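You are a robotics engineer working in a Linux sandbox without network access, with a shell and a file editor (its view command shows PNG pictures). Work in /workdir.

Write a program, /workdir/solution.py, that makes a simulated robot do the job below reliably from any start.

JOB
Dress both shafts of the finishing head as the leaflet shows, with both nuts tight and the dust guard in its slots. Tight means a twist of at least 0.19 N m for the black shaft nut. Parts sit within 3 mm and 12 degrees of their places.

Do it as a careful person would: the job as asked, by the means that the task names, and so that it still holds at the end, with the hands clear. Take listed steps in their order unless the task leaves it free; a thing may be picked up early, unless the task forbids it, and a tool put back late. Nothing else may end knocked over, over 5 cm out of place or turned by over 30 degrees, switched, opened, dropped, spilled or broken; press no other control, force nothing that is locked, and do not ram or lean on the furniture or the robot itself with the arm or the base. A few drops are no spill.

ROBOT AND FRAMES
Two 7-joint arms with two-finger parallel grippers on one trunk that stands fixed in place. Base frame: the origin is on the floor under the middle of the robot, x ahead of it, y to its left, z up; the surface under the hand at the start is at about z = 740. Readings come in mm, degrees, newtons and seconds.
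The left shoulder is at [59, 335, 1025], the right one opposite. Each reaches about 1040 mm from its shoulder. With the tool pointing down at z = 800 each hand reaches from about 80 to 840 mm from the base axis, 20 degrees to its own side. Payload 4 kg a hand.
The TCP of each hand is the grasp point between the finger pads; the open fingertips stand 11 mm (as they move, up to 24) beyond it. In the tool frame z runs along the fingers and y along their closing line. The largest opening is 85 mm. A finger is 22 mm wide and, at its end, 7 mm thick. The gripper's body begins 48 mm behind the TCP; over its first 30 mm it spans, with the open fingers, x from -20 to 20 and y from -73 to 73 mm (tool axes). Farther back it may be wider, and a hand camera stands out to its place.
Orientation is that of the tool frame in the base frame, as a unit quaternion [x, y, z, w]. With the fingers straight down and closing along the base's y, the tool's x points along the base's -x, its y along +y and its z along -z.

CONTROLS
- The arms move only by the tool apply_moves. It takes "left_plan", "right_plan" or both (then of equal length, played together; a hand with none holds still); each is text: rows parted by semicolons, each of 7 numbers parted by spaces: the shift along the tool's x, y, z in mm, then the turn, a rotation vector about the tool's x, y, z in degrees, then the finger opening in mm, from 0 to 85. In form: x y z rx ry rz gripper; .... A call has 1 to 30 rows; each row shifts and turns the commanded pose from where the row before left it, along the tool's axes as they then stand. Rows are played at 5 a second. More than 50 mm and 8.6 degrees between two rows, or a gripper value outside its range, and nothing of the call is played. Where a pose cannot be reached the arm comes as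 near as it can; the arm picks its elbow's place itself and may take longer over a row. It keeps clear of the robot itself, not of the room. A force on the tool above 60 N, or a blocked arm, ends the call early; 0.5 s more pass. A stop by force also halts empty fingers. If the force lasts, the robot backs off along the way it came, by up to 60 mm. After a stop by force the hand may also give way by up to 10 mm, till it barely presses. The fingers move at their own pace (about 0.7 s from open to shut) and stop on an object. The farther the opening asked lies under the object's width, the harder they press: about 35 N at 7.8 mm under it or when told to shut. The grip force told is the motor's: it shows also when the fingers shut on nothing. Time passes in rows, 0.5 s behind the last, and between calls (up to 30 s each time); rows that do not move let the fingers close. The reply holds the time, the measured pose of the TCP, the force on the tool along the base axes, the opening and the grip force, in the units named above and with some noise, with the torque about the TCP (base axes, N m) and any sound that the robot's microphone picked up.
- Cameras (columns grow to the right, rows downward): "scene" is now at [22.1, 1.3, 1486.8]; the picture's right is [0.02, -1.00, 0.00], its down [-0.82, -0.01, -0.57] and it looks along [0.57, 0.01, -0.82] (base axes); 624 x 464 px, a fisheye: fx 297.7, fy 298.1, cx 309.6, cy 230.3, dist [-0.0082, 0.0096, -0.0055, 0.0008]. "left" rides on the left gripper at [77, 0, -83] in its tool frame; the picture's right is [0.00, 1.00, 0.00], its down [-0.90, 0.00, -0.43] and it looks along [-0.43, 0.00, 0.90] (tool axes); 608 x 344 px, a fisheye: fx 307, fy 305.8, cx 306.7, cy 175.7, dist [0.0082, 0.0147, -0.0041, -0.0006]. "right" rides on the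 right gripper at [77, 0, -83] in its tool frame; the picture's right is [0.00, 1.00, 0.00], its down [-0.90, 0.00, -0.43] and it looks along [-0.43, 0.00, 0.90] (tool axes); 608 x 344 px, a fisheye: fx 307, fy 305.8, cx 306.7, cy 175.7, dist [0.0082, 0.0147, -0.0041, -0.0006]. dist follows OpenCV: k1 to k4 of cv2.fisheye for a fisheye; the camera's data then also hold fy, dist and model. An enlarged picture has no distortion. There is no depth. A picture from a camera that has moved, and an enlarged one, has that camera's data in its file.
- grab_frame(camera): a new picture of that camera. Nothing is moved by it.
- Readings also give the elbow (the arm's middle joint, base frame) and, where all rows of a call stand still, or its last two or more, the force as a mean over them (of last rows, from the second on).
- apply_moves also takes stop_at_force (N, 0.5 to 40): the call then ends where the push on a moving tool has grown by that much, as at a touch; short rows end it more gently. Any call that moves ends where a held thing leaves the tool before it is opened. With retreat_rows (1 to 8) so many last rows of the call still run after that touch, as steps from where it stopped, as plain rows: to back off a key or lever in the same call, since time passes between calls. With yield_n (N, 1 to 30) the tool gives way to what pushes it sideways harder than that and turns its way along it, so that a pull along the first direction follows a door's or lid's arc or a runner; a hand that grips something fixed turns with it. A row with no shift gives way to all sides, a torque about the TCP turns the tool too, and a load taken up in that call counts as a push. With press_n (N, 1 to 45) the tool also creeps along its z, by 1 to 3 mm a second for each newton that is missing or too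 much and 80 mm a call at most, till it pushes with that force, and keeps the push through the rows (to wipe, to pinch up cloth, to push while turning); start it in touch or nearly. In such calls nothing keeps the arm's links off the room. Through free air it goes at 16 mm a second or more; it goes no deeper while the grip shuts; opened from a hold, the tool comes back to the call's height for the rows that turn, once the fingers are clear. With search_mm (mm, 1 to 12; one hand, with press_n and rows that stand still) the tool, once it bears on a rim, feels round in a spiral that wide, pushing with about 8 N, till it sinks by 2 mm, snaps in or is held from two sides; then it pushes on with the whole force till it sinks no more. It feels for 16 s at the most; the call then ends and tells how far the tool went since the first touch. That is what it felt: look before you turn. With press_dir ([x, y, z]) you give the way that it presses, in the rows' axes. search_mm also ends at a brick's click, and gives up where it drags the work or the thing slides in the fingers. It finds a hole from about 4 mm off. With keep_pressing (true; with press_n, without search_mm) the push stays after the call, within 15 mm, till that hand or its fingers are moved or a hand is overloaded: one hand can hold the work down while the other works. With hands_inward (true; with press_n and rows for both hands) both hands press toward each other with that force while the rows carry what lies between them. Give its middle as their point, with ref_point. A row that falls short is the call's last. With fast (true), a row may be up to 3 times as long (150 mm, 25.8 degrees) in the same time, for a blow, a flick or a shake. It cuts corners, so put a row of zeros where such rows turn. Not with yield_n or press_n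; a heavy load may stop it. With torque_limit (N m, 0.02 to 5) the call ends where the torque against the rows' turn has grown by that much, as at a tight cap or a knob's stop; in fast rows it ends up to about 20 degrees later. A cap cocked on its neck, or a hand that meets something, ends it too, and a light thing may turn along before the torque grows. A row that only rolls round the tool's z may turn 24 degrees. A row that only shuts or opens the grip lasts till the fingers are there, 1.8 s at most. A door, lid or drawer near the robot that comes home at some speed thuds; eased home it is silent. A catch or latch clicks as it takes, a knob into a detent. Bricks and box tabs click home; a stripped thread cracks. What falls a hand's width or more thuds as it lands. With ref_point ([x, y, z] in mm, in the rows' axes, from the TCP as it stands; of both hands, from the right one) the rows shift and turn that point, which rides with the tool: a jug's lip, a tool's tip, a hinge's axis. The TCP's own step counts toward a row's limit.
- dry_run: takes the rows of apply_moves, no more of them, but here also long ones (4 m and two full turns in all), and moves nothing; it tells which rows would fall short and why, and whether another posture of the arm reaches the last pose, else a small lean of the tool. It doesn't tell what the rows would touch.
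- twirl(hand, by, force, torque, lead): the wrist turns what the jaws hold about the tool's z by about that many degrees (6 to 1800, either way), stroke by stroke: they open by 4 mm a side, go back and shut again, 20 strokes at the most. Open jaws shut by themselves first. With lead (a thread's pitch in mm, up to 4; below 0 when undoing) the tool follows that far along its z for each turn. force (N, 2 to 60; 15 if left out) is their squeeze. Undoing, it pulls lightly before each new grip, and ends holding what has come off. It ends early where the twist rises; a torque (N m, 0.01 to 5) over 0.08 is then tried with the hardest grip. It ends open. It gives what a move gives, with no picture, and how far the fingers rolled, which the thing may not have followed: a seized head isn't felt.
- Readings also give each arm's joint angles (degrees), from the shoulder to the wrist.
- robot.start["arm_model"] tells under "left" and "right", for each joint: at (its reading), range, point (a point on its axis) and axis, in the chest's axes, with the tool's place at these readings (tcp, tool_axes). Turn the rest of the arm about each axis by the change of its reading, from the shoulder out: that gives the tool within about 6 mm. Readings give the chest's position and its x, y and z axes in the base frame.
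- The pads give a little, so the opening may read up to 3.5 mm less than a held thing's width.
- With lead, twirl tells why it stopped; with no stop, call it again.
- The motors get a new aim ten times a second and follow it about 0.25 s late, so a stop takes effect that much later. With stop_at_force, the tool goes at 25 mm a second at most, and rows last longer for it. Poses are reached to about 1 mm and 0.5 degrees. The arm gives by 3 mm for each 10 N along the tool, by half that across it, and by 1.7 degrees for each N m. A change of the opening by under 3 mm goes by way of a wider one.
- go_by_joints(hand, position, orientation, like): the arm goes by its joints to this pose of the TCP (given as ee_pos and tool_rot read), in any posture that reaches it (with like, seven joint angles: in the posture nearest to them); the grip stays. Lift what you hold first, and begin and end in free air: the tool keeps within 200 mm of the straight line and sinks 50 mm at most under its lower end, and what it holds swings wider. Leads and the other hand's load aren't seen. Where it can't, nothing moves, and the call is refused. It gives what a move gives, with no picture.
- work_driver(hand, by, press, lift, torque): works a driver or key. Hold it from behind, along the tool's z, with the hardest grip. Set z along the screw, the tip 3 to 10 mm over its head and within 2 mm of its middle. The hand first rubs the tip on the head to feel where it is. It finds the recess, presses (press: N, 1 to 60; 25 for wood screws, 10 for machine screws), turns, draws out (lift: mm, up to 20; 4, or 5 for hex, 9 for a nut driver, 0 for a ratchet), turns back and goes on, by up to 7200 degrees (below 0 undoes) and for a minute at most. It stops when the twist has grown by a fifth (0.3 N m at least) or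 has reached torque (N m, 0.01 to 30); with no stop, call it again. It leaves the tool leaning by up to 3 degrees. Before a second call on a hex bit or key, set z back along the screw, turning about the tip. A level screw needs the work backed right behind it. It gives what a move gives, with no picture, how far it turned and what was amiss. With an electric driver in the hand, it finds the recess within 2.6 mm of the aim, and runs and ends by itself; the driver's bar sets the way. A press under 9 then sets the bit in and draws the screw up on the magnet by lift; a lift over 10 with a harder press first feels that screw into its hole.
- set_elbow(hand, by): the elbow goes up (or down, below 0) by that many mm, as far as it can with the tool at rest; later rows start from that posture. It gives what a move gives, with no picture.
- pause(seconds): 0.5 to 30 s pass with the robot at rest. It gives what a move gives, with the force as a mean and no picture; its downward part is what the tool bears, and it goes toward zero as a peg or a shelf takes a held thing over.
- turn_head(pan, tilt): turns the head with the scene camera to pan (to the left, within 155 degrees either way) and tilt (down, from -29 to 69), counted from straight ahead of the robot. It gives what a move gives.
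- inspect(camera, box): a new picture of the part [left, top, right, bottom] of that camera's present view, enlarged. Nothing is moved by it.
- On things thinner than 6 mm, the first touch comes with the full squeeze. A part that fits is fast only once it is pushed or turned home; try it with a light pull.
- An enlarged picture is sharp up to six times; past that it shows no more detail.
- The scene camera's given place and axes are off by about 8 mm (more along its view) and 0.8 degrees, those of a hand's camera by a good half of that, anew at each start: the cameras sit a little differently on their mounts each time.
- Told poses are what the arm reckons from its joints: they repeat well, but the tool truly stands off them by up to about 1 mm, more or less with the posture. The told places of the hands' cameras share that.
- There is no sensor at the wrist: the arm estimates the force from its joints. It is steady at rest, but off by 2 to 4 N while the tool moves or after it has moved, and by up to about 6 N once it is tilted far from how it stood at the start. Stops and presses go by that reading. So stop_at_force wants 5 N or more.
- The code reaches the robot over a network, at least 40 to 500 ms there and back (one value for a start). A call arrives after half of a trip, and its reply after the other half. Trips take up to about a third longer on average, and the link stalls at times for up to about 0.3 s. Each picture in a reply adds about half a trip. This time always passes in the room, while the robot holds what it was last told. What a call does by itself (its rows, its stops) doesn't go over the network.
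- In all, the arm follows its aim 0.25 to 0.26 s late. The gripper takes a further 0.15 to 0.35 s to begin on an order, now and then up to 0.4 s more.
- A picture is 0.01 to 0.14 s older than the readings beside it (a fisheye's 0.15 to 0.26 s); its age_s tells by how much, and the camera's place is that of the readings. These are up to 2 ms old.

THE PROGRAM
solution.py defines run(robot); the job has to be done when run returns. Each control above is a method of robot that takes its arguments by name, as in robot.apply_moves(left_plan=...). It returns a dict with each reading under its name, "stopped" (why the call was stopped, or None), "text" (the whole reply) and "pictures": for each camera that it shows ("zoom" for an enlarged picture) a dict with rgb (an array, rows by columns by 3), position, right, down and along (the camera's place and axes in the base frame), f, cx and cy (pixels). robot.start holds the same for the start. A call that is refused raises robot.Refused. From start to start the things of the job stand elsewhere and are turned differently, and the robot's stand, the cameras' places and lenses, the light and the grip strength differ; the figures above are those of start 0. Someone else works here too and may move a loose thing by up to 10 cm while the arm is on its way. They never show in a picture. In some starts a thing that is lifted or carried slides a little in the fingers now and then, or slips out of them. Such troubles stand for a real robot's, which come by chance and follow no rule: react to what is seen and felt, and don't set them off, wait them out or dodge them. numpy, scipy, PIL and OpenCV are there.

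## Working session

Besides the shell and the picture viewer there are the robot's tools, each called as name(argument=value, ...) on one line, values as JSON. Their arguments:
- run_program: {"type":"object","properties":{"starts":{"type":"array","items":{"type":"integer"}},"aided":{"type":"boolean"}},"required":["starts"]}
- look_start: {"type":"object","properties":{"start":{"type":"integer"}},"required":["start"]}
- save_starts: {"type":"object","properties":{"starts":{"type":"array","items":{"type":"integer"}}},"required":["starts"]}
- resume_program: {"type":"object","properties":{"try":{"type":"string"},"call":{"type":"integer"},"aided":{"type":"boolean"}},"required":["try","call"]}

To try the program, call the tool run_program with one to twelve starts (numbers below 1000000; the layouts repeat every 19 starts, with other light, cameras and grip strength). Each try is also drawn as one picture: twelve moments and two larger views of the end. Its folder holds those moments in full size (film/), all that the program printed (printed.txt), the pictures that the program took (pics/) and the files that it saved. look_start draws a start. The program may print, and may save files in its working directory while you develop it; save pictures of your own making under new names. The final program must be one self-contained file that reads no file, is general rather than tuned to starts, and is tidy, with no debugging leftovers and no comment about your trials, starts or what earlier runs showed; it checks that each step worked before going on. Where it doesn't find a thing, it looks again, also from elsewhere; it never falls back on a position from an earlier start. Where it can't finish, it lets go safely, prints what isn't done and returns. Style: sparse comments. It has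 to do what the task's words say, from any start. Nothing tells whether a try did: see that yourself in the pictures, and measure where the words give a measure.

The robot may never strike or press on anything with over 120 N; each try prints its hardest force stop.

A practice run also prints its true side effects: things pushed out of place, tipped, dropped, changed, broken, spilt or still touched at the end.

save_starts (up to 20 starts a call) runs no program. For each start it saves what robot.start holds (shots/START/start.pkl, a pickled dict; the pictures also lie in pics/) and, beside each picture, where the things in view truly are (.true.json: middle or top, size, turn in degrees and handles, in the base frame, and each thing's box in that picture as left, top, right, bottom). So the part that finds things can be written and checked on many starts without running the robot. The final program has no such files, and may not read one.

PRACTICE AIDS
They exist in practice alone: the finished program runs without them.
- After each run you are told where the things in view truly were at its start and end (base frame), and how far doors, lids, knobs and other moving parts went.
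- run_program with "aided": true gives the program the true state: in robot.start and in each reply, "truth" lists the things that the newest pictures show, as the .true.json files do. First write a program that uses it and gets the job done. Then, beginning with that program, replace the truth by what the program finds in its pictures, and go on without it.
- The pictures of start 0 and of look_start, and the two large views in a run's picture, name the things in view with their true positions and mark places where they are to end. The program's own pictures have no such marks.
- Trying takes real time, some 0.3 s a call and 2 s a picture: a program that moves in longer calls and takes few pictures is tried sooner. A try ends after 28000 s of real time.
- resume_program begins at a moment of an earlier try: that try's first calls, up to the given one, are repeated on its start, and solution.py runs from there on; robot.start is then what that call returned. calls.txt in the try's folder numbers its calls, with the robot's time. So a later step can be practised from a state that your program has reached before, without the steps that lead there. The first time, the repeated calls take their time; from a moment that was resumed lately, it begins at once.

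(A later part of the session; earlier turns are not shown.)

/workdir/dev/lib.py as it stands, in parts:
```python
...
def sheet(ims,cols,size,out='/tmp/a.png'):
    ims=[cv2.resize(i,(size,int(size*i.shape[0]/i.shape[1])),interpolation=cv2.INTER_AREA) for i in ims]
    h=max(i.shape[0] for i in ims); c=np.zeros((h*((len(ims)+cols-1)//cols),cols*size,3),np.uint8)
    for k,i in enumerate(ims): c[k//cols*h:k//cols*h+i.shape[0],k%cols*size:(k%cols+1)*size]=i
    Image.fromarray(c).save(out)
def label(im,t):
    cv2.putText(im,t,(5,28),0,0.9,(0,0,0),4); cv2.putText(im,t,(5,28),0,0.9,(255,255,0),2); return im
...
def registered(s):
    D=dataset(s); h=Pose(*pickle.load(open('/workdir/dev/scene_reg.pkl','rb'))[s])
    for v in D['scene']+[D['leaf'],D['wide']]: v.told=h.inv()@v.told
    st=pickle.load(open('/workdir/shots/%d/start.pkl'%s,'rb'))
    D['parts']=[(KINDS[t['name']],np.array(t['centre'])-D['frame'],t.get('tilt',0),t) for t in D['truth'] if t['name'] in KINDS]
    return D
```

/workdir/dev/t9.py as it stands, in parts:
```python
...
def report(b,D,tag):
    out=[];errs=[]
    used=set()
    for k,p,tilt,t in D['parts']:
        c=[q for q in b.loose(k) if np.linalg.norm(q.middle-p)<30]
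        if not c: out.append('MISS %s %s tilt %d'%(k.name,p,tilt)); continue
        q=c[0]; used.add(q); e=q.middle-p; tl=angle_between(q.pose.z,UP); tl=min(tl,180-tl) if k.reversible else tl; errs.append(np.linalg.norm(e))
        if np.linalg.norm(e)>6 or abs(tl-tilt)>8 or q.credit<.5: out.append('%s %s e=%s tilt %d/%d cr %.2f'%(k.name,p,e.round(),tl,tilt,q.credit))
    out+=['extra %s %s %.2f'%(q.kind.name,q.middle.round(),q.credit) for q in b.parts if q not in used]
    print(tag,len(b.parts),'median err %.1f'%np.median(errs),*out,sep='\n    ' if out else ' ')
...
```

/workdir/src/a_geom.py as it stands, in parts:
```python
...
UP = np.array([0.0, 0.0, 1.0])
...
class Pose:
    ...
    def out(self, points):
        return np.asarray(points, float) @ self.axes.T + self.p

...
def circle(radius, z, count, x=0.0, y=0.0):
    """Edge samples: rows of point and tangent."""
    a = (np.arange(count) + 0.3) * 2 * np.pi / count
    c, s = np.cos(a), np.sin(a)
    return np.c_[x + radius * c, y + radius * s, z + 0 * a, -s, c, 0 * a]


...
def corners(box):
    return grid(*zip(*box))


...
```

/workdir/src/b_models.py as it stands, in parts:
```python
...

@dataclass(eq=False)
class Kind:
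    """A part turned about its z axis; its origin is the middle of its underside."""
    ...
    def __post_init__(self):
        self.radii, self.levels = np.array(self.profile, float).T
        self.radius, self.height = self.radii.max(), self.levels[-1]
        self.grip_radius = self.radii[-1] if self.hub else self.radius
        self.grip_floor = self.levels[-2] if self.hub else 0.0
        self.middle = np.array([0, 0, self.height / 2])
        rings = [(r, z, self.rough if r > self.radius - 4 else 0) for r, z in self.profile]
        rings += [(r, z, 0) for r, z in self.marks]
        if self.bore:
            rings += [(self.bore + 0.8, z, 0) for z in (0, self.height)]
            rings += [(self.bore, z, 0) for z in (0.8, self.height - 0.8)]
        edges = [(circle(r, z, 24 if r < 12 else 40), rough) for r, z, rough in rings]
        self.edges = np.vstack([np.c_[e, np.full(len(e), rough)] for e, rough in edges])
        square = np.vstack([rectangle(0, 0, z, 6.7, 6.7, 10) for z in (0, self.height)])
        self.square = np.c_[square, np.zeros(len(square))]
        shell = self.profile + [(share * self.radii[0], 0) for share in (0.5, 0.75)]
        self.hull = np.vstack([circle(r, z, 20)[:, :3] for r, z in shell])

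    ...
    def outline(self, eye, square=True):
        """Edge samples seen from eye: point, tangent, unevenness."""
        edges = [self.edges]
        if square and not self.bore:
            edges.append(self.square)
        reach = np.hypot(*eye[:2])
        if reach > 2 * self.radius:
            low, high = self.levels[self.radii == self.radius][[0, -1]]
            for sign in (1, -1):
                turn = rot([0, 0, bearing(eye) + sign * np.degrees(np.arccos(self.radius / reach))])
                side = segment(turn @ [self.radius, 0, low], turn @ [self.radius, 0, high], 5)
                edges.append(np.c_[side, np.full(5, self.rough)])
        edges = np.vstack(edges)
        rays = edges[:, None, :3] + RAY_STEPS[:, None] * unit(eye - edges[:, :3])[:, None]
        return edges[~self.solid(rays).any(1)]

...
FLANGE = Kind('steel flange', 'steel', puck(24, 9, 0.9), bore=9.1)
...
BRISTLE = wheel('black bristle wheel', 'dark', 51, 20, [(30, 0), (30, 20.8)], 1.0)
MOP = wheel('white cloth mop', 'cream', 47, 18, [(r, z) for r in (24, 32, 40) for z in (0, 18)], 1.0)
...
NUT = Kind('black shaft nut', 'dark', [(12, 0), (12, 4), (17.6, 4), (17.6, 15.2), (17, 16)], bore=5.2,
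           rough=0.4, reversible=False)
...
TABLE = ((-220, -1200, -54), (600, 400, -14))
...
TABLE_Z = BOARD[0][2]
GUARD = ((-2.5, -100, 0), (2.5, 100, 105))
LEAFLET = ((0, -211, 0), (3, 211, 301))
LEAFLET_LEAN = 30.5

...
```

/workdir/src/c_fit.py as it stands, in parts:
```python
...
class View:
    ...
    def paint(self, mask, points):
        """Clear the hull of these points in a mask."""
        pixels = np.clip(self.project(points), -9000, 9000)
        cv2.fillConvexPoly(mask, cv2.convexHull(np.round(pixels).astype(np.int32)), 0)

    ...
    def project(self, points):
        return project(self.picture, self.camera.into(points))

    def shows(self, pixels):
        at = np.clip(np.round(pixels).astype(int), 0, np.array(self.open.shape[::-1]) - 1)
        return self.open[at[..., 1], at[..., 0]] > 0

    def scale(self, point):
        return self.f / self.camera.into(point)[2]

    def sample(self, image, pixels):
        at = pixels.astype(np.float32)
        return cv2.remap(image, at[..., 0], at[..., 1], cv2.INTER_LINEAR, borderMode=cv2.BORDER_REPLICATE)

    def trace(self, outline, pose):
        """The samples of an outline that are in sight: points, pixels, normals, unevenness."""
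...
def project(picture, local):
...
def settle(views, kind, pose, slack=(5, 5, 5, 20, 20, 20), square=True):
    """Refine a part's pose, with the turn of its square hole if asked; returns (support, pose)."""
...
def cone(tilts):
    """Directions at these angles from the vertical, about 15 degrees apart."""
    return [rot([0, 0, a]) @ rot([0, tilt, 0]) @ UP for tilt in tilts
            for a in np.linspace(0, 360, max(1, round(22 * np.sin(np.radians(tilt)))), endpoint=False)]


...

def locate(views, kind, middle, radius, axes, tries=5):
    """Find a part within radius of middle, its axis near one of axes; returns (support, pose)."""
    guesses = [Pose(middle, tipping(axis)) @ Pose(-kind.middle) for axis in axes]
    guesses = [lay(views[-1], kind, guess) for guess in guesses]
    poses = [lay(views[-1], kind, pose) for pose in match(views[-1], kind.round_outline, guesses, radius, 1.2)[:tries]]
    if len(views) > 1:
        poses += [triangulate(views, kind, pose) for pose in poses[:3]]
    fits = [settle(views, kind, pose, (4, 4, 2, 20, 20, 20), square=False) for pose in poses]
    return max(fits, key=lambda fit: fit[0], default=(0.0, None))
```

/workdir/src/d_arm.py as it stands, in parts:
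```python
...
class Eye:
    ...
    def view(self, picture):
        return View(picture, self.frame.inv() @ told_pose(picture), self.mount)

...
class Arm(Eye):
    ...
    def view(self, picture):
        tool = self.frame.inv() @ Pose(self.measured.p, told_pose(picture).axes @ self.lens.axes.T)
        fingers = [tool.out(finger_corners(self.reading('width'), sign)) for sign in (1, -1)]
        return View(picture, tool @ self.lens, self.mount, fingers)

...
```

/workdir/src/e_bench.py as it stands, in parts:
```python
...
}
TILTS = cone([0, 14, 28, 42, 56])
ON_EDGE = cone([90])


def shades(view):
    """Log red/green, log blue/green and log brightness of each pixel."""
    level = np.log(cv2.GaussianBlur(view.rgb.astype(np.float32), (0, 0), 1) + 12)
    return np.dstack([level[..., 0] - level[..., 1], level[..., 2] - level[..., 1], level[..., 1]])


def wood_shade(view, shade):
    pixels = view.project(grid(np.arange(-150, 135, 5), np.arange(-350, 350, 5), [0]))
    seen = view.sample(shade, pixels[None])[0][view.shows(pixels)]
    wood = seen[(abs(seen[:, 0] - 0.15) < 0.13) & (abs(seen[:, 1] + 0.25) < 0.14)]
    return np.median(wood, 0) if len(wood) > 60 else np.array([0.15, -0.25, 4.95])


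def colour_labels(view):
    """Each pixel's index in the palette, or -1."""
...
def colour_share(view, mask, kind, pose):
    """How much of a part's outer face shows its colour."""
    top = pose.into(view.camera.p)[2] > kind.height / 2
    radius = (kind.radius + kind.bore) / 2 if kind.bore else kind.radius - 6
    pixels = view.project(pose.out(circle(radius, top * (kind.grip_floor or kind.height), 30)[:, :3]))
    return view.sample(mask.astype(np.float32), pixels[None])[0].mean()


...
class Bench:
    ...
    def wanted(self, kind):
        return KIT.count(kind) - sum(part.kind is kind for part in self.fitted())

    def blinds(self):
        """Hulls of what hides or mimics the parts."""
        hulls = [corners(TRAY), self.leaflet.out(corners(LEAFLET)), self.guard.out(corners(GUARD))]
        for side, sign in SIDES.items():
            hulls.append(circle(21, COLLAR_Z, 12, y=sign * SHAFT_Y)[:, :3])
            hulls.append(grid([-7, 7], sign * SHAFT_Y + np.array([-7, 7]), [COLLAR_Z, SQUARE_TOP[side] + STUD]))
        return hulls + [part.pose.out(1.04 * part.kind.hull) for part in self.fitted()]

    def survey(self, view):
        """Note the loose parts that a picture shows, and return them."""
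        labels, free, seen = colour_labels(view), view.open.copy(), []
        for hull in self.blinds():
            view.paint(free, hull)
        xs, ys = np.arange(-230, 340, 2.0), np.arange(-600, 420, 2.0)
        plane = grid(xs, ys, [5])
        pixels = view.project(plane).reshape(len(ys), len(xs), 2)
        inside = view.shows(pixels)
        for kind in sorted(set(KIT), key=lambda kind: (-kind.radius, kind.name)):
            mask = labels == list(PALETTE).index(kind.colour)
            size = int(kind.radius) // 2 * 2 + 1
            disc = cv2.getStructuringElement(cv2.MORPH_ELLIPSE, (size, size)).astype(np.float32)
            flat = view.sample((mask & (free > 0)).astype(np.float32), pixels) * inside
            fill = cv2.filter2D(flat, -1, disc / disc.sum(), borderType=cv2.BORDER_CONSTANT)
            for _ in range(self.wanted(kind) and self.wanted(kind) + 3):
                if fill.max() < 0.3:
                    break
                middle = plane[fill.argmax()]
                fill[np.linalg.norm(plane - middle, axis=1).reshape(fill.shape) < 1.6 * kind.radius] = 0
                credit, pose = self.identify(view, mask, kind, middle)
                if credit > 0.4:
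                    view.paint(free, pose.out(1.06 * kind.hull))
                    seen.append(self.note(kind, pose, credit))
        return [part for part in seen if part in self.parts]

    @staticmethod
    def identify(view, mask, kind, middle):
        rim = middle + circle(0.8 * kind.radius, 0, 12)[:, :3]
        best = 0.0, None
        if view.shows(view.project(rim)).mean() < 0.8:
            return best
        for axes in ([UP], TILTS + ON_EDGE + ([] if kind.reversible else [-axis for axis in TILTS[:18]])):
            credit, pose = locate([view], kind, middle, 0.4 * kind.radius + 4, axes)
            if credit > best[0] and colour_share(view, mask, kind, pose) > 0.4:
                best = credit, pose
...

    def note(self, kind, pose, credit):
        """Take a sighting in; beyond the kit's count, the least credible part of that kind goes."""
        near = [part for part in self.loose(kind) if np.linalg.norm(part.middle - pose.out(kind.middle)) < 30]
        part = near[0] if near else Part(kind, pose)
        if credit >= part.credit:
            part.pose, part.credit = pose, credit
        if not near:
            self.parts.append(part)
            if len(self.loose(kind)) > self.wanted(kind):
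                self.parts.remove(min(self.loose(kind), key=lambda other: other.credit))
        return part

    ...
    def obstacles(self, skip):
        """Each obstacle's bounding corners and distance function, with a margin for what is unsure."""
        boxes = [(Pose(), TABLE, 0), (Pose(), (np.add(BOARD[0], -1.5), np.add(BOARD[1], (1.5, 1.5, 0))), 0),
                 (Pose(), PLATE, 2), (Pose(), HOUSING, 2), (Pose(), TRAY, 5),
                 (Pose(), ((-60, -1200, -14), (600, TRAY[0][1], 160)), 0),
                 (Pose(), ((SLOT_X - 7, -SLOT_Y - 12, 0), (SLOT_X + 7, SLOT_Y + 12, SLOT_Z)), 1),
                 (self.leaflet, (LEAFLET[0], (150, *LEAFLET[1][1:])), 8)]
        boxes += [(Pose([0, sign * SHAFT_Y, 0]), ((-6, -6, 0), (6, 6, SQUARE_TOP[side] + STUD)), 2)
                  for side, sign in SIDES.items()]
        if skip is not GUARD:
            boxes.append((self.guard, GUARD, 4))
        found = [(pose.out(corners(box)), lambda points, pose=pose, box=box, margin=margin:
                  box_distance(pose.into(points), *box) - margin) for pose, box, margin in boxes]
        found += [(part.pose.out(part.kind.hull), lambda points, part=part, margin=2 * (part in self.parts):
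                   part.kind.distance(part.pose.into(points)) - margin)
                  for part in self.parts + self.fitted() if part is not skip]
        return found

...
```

```bash
cd /workdir; cat > dev/t10.py <<'E'
exec(open('/workdir/dev/lib.py').read())
ims=[]
def crop(v,p,r,im):
    u=v.project(p); R=int(r*v.scale(p)); M=np.array([[200/R,0,200-u[0]*200/R],[0,200/R,200-u[1]*200/R]]); return cv2.warpAffine(im,M,(400,400),flags=cv2.INTER_CUBIC),M
def show(v,k,pose,r,t):
    im,M=crop(v,pose.out(k.middle),r,v.rgb)
    for u in v.trace(k.round_outline,pose)[1]: cv2.circle(im,tuple(np.round((M@[*u,1])*8).astype(int)),9,(255,0,255),-1,cv2.LINE_AA,3)
    ims.append(label(im,t))
def pick(s,cam,kind,near):
    D=registered(s); k,p,tilt,t=min((q for q in D['parts'] if q[0] is kind),key=lambda q:np.linalg.norm(q[1][:2]-near))
    vs=[v for v in D[cam] if v.shows(v.project(p+circle(k.radius*.7,0,8)[:,:3])).all()]
    return vs,p,tilt
for s,cam,k,near in((7,'left',FLANGE,(-72,199)),(6,'left',FLANGE,(94,259)),(3,'scene',NUT,(-183,239)),(9,'scene',NUT,(-121,205)),(9,'left',NUT,(-121,205)),(2,'right',MOP,(0,0)),(2,'scene',MOP,(0,0)),(9,'scene',BRISTLE,(0,0))):
    vs,p,tilt=pick(s,cam,k,near); v=vs[0]
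    sc,pose=settle([v],k,Pose([p[0],p[1],0 if p[2]>2 else -14]),(3,3,.1,.1,.1,.1),square=False); show(v,k,pose,k.radius*1.3,'%.2f t%d'%(sc,tilt))
    sh=shades(v); w=wood_shade(v,sh); print(k.name,pose.p,np.median(v.sample(sh,v.project(pose.out(circle(12,k.height,20)[:,:3]))[None])[0],0)-w)
sheet(ims,4,450)
E
python3 dev/t10.py
```

```text
steel flange [-71.71 198.37  -0.01] [-0.14  0.24  0.58]
steel flange [ 94.85 258.72  -0.01] [-0.15  0.24  0.51]
black shaft nut [-182.98  239.63  -14.  ] [-0.18  0.31 -0.63]
black shaft nut [-120.49  205.38   -0.  ] [-0.16  0.3  -0.65]
black shaft nut [-120.48  204.99    0.01] [-0.14  0.27 -0.59]
white cloth mop [-104.9  -328.47    0.01] [-0.15  0.24  0.35]
white cloth mop [-105.56 -328.46    0.01] [-0.16  0.26  0.26]
black bristle wheel [ 167.16 -257.4    -0.  ] [-0.18  0.22 -0.11]
```

View /tmp/a.png

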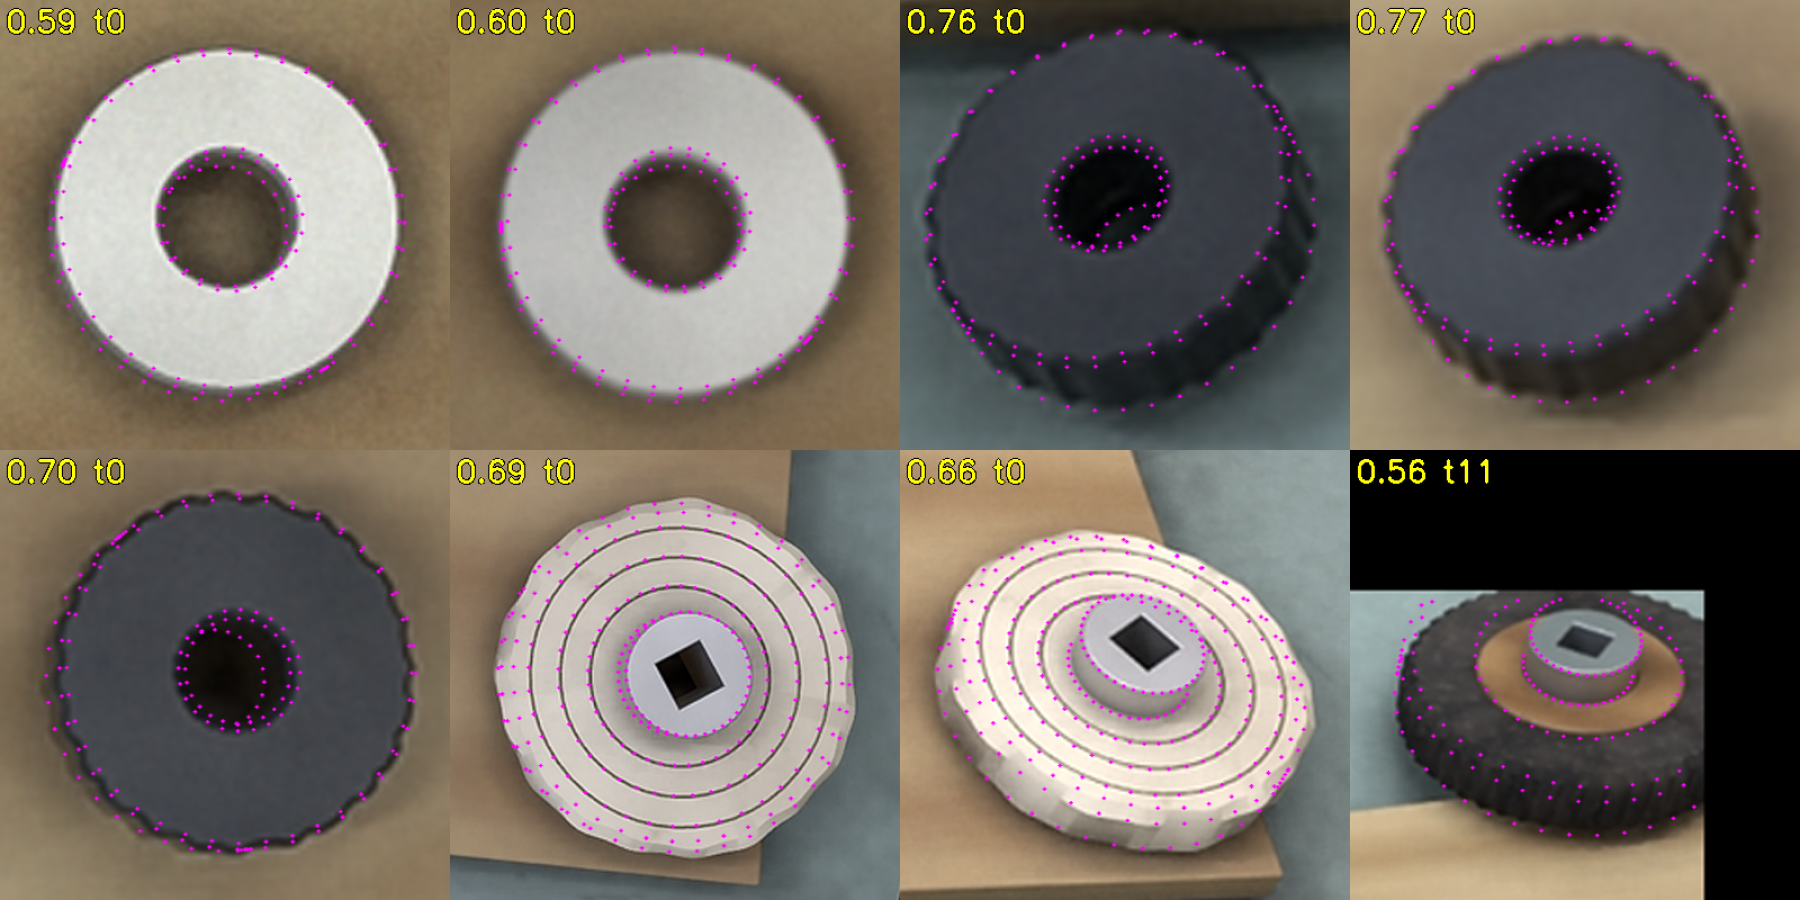

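```bash
cd /workdir; python3 - <<'E'
s=open('src/b_models.py').read()
old=s[s.index("        rings = [(r, z, self.rough"):s.index("        square = np.vstack([rectangle")]
new='''        rings = [(r, z, self.rough if r > self.radius - 4 else 0) for r, z in self.profile]
        rings += [(r, z, 0) for r, z in self.marks]
        if self.bore:
            rings += [(self.bore + 0.7, z, 0) for z in (0, self.height)]
            rings += [(self.bore, z, 0) for z in (0.8, self.height - 0.8)]
        edges = [(circle(r, z, 24 if r < 12 else 40), rough) for r, z, rough in rings]
        self.edges = np.vstack([np.c_[e, np.full(len(e), rough)] for e, rough in edges])
'''
s=s.replace(old,new)
s=s.replace('''        edges = [self.edges]
''','''        depth = abs(self.edges[:, 2] - self.height * (eye[2] > 0))
        edges = [self.edges[(depth < 0.1) | (depth > 1.1)]]     # a slim chamfer shows as one edge
''')
open('src/b_models.py','w').write(s)
s=open('src/c_fit.py').read()
s=s.replace('''    fits = [settle(views, kind, pose, (4, 4, 2, 20, 20, 20), square=False) for pose in poses]
''','''    slack = (4, 4, 3, 20, 20, 20) if len(axes) > 1 else (4, 4, 0.3, 0.1, 0.1, 20)
    fits = [settle(views, kind, pose, slack, square=False) for pose in poses]
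''').replace("    if len(views) > 1:\n        poses +=","    if len(views) > 1 and len(axes) > 1:\n        poses +=").replace("axes, tries=5):","axes):").replace("1.2)[:tries]]","1.2)[:5]]")
open('src/c_fit.py','w').write(s)
s=open('src/e_bench.py').read()
s=s.replace('''TILTS = cone([0, 14, 28, 42, 56])
ON_EDGE = cone([90])
''','''# How a part may lie, each with its handicap: flat, leaning, on edge, upside down.
ATTITUDES = [([UP], 0), (cone([0, 14, 28, 42, 56]), 0.04), (cone([75, 90]), 0.1), (cone([180, 165, 150]), 0.15)]
''')
old=s[s.index("    @staticmethod\n    def identify"):s.index("    def note(")]
s=s.replace(old,'')
s=s.replace('''@dataclass(eq=False)
class Part:''','''def identify(views, mask, kind, middle, radius, enough):
    """The best (credit, pose) for a part near middle; mask holds its colour in the last view."""
    best = 0.0, None
    for axes, handicap in ATTITUDES[:3 if kind.reversible else 4]:
        fit, pose = locate(views, kind, middle, radius, axes)
        if fit - handicap > best[0] and colour_share(views[-1], mask, kind, pose) > 0.4:
            best = fit - handicap, pose
        if best[0] > enough - handicap:
            break
    return best


@dataclass(eq=False)
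class Part:''')
s=s.replace('''                credit, pose = self.identify(view, mask, kind, middle)
''','''                if view.shows(view.project(middle + circle(0.8 * kind.radius, 0, 12)[:, :3])).mean() < 0.8:
                    continue
                credit, pose = identify([view], mask, kind, middle, 0.4 * kind.radius + 4, 0.66)
''').replace("self.wanted(kind) + 3","self.wanted(kind) + 5")
s=s.replace('''        labels, free, seen = colour_labels(view), view.open.copy(), []
        for hull in self.blinds():
''','''        labels, free, seen = colour_labels(view), view.open.copy(), []
        beyond = np.ones_like(free)
        view.paint(beyond, corners(((TABLE[0][0], -700, TABLE_Z), (400, TABLE[1][1], 20))))
        free[beyond > 0] = 0
        for hull in self.blinds():
''')
s=s.replace("self.leaflet.out(corners(LEAFLET)), self.guard","self.leaflet.out(corners(LEAFLET_STAND)), self.guard").replace("(self.leaflet, (LEAFLET[0], (150, *LEAFLET[1][1:])), 8)]","(self.leaflet, LEAFLET_STAND, 8)]")
open('src/e_bench.py','w').write(s)
s=open('src/b_models.py').read()
s=s.replace("LEAFLET = ((0, -211, 0), (3, 211, 301))\n","LEAFLET_STAND = ((0, -211, 0), (200, 211, 301))       # along the leaning sheet, with its back leg\n")
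open('src/b_models.py','w').write(s)
E
sed -i "s/    out+=\['extra/    out+=['extra/; s/for q in b.parts if q not in used\]/for q in b.parts if q not in used and (q.credit<.6 or q.kind is not NUT)]/; s/sep='\\\\n    ' if out else ' '/sep=' | '/" dev/t9.py; sed -i "s/print('==',s,b.leaflet.p.*/print('==',s,end=' ')/" dev/t9.py
export OMP_NUM_THREADS=1; (python3 dev/t9.py 0 1 2 3 4 > /tmp/o1 2>&1 & python3 dev/t9.py 5 6 7 8 9 10 > /tmp/o2 2>&1; wait; cat /tmp/o1 /tmp/o2)
```

```text
== 0 scene 12.9s | 16 | median err 0.8 | steel flange [-176.  -22.   -1.] e=[ 0. -0.  1.] tilt 33/21 cr 0.65 | steel flange [-178.  206.   -2.] e=[-0.  1.  2.] tilt 33/20 cr 0.67 | white cloth mop [ 199. -115.    1.] e=[ 0. -1.  0.] tilt 0/0 cr 0.43 | orange spacer [ 154. -318.    1.] e=[10. -6. -8.] tilt 20/90 cr 0.54 | steel flange [ 94. 182.   4.] e=[-0.  0.  1.] tilt 3/0 cr 0.48
hand 21.1s | 16 | median err 3.5 | orange spacer [  82. -190.    6.] e=[-0. -0.  5.] tilt 15/0 cr 0.65 | orange spacer [ -22. -332.    6.] e=[-0.  0.  7.] tilt 12/0 cr 0.66 | orange spacer [  76. -265.    6.] e=[-1. -0.  8.] tilt 6/0 cr 0.68 | white cloth mop [ 199. -115.    1.] e=[-1. -0.  7.] tilt 0/0 cr 0.73 | steel flange [ 94. 182.   4.] e=[-1.  1. -0.] tilt 13/0 cr 0.70
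== 1 scene 9.6s | 16 | median err 0.5 | white cloth mop [-115. -387.   10.] e=[-8.  9.  2.] tilt 169/11 cr 0.56 | orange spacer [ 192. -111.   -8.] e=[-0.  0. -0.] tilt 0/0 cr 0.44
hand 18.0s | 15 | median err 3.1 | orange spacer [  19. -380.   -8.] e=[-3. -1.  6.] tilt 15/0 cr 0.65 | orange spacer [  24. -166.    6.] e=[-3. -2. -5.] tilt 5/0 cr 0.64 | steel flange [-133.  197.    4.] e=[ 0. -0.  3.] tilt 12/0 cr 0.73 | orange spacer [-97.  28.   6.] e=[-0.  0.  5.] tilt 10/0 cr 0.67 | MISS white cloth mop [-115. -387.   10.] tilt 11 | orange spacer [ 192. -111.   -8.] e=[-3. -1. 10.] tilt 8/0 cr 0.68 | steel flange [ 91. 169.   4.] e=[-0.  0.  3.] tilt 14/0 cr 0.73
== 2 scene 13.6s | 16 | median err 0.7
hand 28.9s | 16 | median err 1.0 | steel flange [-192.   94.  -10.] e=[-0.  1.  2.] tilt 10/0 cr 0.74 | orange spacer [-100.  -62.    6.] e=[-1.  0.  7.] tilt 8/0 cr 0.69 | orange spacer [  17. -388.   -8.] e=[-0.  0.  5.] tilt 16/0 cr 0.67 | steel flange [-107.  138.    4.] e=[ 0.  1. -0.] tilt 10/0 cr 0.72 | steel flange [-91. 229.   4.] e=[-0.  1.  4.] tilt 8/0 cr 0.75 | orange spacer [ -26. -202.    6.] e=[-1.  1.  3.] tilt 17/0 cr 0.66 | steel flange [-99.  40.   4.] e=[0. 0. 2.] tilt 8/0 cr 0.75 | black shaft nut [-173.  -78.   -2.] e=[-2. -0. -7.] tilt 14/24 cr 0.64
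== 3 scene 10.4s | 16 | median err 0.5 | steel flange [-176.   64.   -1.] e=[-3. -0.  7.] tilt 24/21 cr 0.77 | white cloth mop [-165. -349.   14.] e=[-7.  7. 14.] tilt 16/17 cr 0.75
hand 24.6s | 16 | median err 3.1 | orange spacer [-98. 181.   6.] e=[-0. -0.  3.] tilt 14/0 cr 0.69 | orange spacer [  -3. -265.    6.] e=[ 0. -0.  7.] tilt 8/0 cr 0.68 | orange spacer [ -55. -354.    6.] e=[ 0. -1.  3.] tilt 17/0 cr 0.64 | white cloth mop [-165. -349.   14.] e=[0. 1. 6.] tilt 16/17 cr 0.71 | orange spacer [   2. -388.   -8.] e=[-0. -0.  5.] tilt 16/0 cr 0.63
== 4 scene 8.8s | 15 | median err 0.6 | orange spacer [ 166. -184.   -8.] e=[-16.   4.  14.] tilt 0/0 cr 0.67 | white cloth mop [-125. -384.   10.] e=[-4.  1.  5.] tilt 10/12 cr 0.68 | MISS orange spacer [164. -93.  -8.] tilt 0
hand 23.4s | 15 | median err 2.5 | orange spacer [-116.  -34.    6.] e=[-0. -0.  8.] tilt 7/0 cr 0.66 | orange spacer [  -5. -232.    6.] e=[ 0. -0.  7.] tilt 11/0 cr 0.64 | steel flange [-125.  221.    4.] e=[-0.  0.  5.] tilt 8/0 cr 0.73 | orange spacer [ 166. -184.   -8.] e=[-0.  0.  6.] tilt 13/0 cr 0.63 | MISS white cloth mop [-125. -384.   10.] tilt 12 | orange spacer [164. -93.  -8.] e=[-0. -0.  8.] tilt 7/0 cr 0.65 | steel flange [-141.  114.    4.] e=[-0.  0.  5.] tilt 8/0 cr 0.75
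== 5 scene 13.8s | 16 | median err 0.6 | steel flange [-110.  120.    4.] e=[-3. -0.  7.] tilt 1/0 cr 0.62 | steel flange [ 63. 224.   4.] e=[-4. -1.  6.] tilt 2/0 cr 0.50 | extra black shaft nut [ 135. -157.   19.] 0.45
hand 28.7s | 16 | median err 1.9 | steel flange [-110.  120.    4.] e=[-0. -0.  3.] tilt 8/0 cr 0.74 | orange spacer [   6. -269.    6.] e=[-0.  0.  7.] tilt 6/0 cr 0.69 | orange spacer [-83. -53.   6.] e=[-1.  0.  6.] tilt 9/0 cr 0.68 | orange spacer [ -11. -390.   -8.] e=[-0. -0.  4.] tilt 17/0 cr 0.60 | steel flange [ 63. 224.   4.] e=[-1. -0.  2.] tilt 12/0 cr 0.73 | extra black shaft nut [ 148. -163.    5.] 0.56
== 6 scene 10.9s | 16 | median err 0.5 | steel flange [-177.  -46.   -1.] e=[-0. -1. -0.] tilt 31/20 cr 0.70 | steel flange [-177.   41.   -2.] e=[-2. -0.  5.] tilt 28/20 cr 0.75 | steel flange [ 94. 259.   4.] e=[-1.  0.  1.] tilt 3/0 cr 0.49
hand 21.7s | 16 | median err 3.4 | steel flange [-194.  280.  -10.] e=[0. 0. 3.] tilt 14/0 cr 0.71 | orange spacer [ -81. -192.    6.] e=[0. 0. 6.] tilt 11/0 cr 0.67 | blue scouring drum [-115.  129.   16.] e=[ 0. -1.  7.] tilt 2/0 cr 0.82 | orange spacer [-191. -261.   -8.] e=[1. 0. 8.] tilt 12/0 cr 0.62 | steel flange [-177.   41.   -2.] e=[ 1. -2.  6.] tilt 18/20 cr 0.57 | orange spacer [-113. -259.    6.] e=[ 0.  0. 10.] tilt 1/0 cr 0.66 | steel flange [ 94. 259.   4.] e=[1. 0. 4.] tilt 13/0 cr 0.73
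== 7 scene 10.6s | 16 | median err 0.4 | blue scouring drum [-174.  311.   12.] e=[-4. -3.  7.] tilt 21/22 cr 0.79 | steel flange [-178.  186.   -2.] e=[-0.  1.  2.] tilt 30/20 cr 0.67
hand 29.3s | 15 | median err 0.9 | orange spacer [ -14. -194.    6.] e=[1. 1. 2.] tilt 19/0 cr 0.61 | orange spacer [-196. -120.   -8.] e=[-1.  0.  3.] tilt 14/0 cr 0.60 | steel flange [-72. 199.   4.] e=[ 1. -1. -0.] tilt 12/0 cr 0.72 | MISS white cloth mop [-147. -367.   14.] tilt 16 | orange spacer [ 134. -193.    6.] e=[ 0. -1.  4.] tilt 12/0 cr 0.63 | steel flange [116. 186.   4.] e=[-0.  0. -0.] tilt 10/0 cr 0.71
== 8 scene 12.0s | 15 | median err 0.5 | white cloth mop [-150. -331.   15.] e=[-4.  2.  6.] tilt 1/0 cr 0.65
hand 27.4s | 16 | median err 0.9 | steel flange [-72. 192.   4.] e=[-0. -1.  1.] tilt 17/0 cr 0.69 | orange spacer [ -83. -183.    6.] e=[0. 1. 3.] tilt 15/0 cr 0.60 | white cloth mop [-150. -331.   15.] e=[1. 1. 7.] tilt 0/0 cr 0.65 | orange spacer [   7. -275.    6.] e=[ 0.  0. 10.] tilt 6/0 cr 0.65 | steel flange [114. 200.   4.] e=[-0.  1.  1.] tilt 14/0 cr 0.66 | extra orange spacer [149. -82.   6.] 0.45
== 9 scene 12.2s | 16 | median err 0.6 | steel flange [-192.  256.  -10.] e=[-3. -1.  7.] tilt 2/0 cr 0.58
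hand 28.1s | 16 | median err 0.8 | orange spacer [-93.  56.   6.] e=[-0.  1.  6.] tilt 8/0 cr 0.70 | orange spacer [-132.    3.    6.] e=[-0.  1.  7.] tilt 12/0 cr 0.68 | steel flange [-185.   86.  -10.] e=[0. 1. 3.] tilt 8/0 cr 0.75 | steel flange [-192.  256.  -10.] e=[-0.  0. -0.] tilt 11/0 cr 0.70 | orange spacer [  30. -185.    6.] e=[-1. -1.  4.] tilt 16/0 cr 0.65 | orange spacer [ 185. -153.   -8.] e=[-0. -0.  8.] tilt 10/0 cr 0.68 | steel flange [ 87. 185.   4.] e=[-0.  0.  2.] tilt 15/0 cr 0.66
== 10 scene 12.0s | 16 | median err 0.5 | steel flange [-193.  170.  -10.] e=[-3. -1.  6.] tilt 3/0 cr 0.54 | steel flange [ 95. 178.   4.] e=[-5. -1.  6.] tilt 2/0 cr 0.50
hand 27.4s | 16 | median err 1.5 | orange spacer [-115.  -85.    6.] e=[-1.  0.  9.] tilt 5/0 cr 0.67 | orange spacer [-185. -306.   -8.] e=[0. 0. 7.] tilt 12/0 cr 0.64 | orange spacer [  90. -185.    6.] e=[-0.  0.  5.] tilt 13/0 cr 0.66 | steel flange [ 95. 178.   4.] e=[-1.  2. -1.] tilt 12/0 cr 0.71
```

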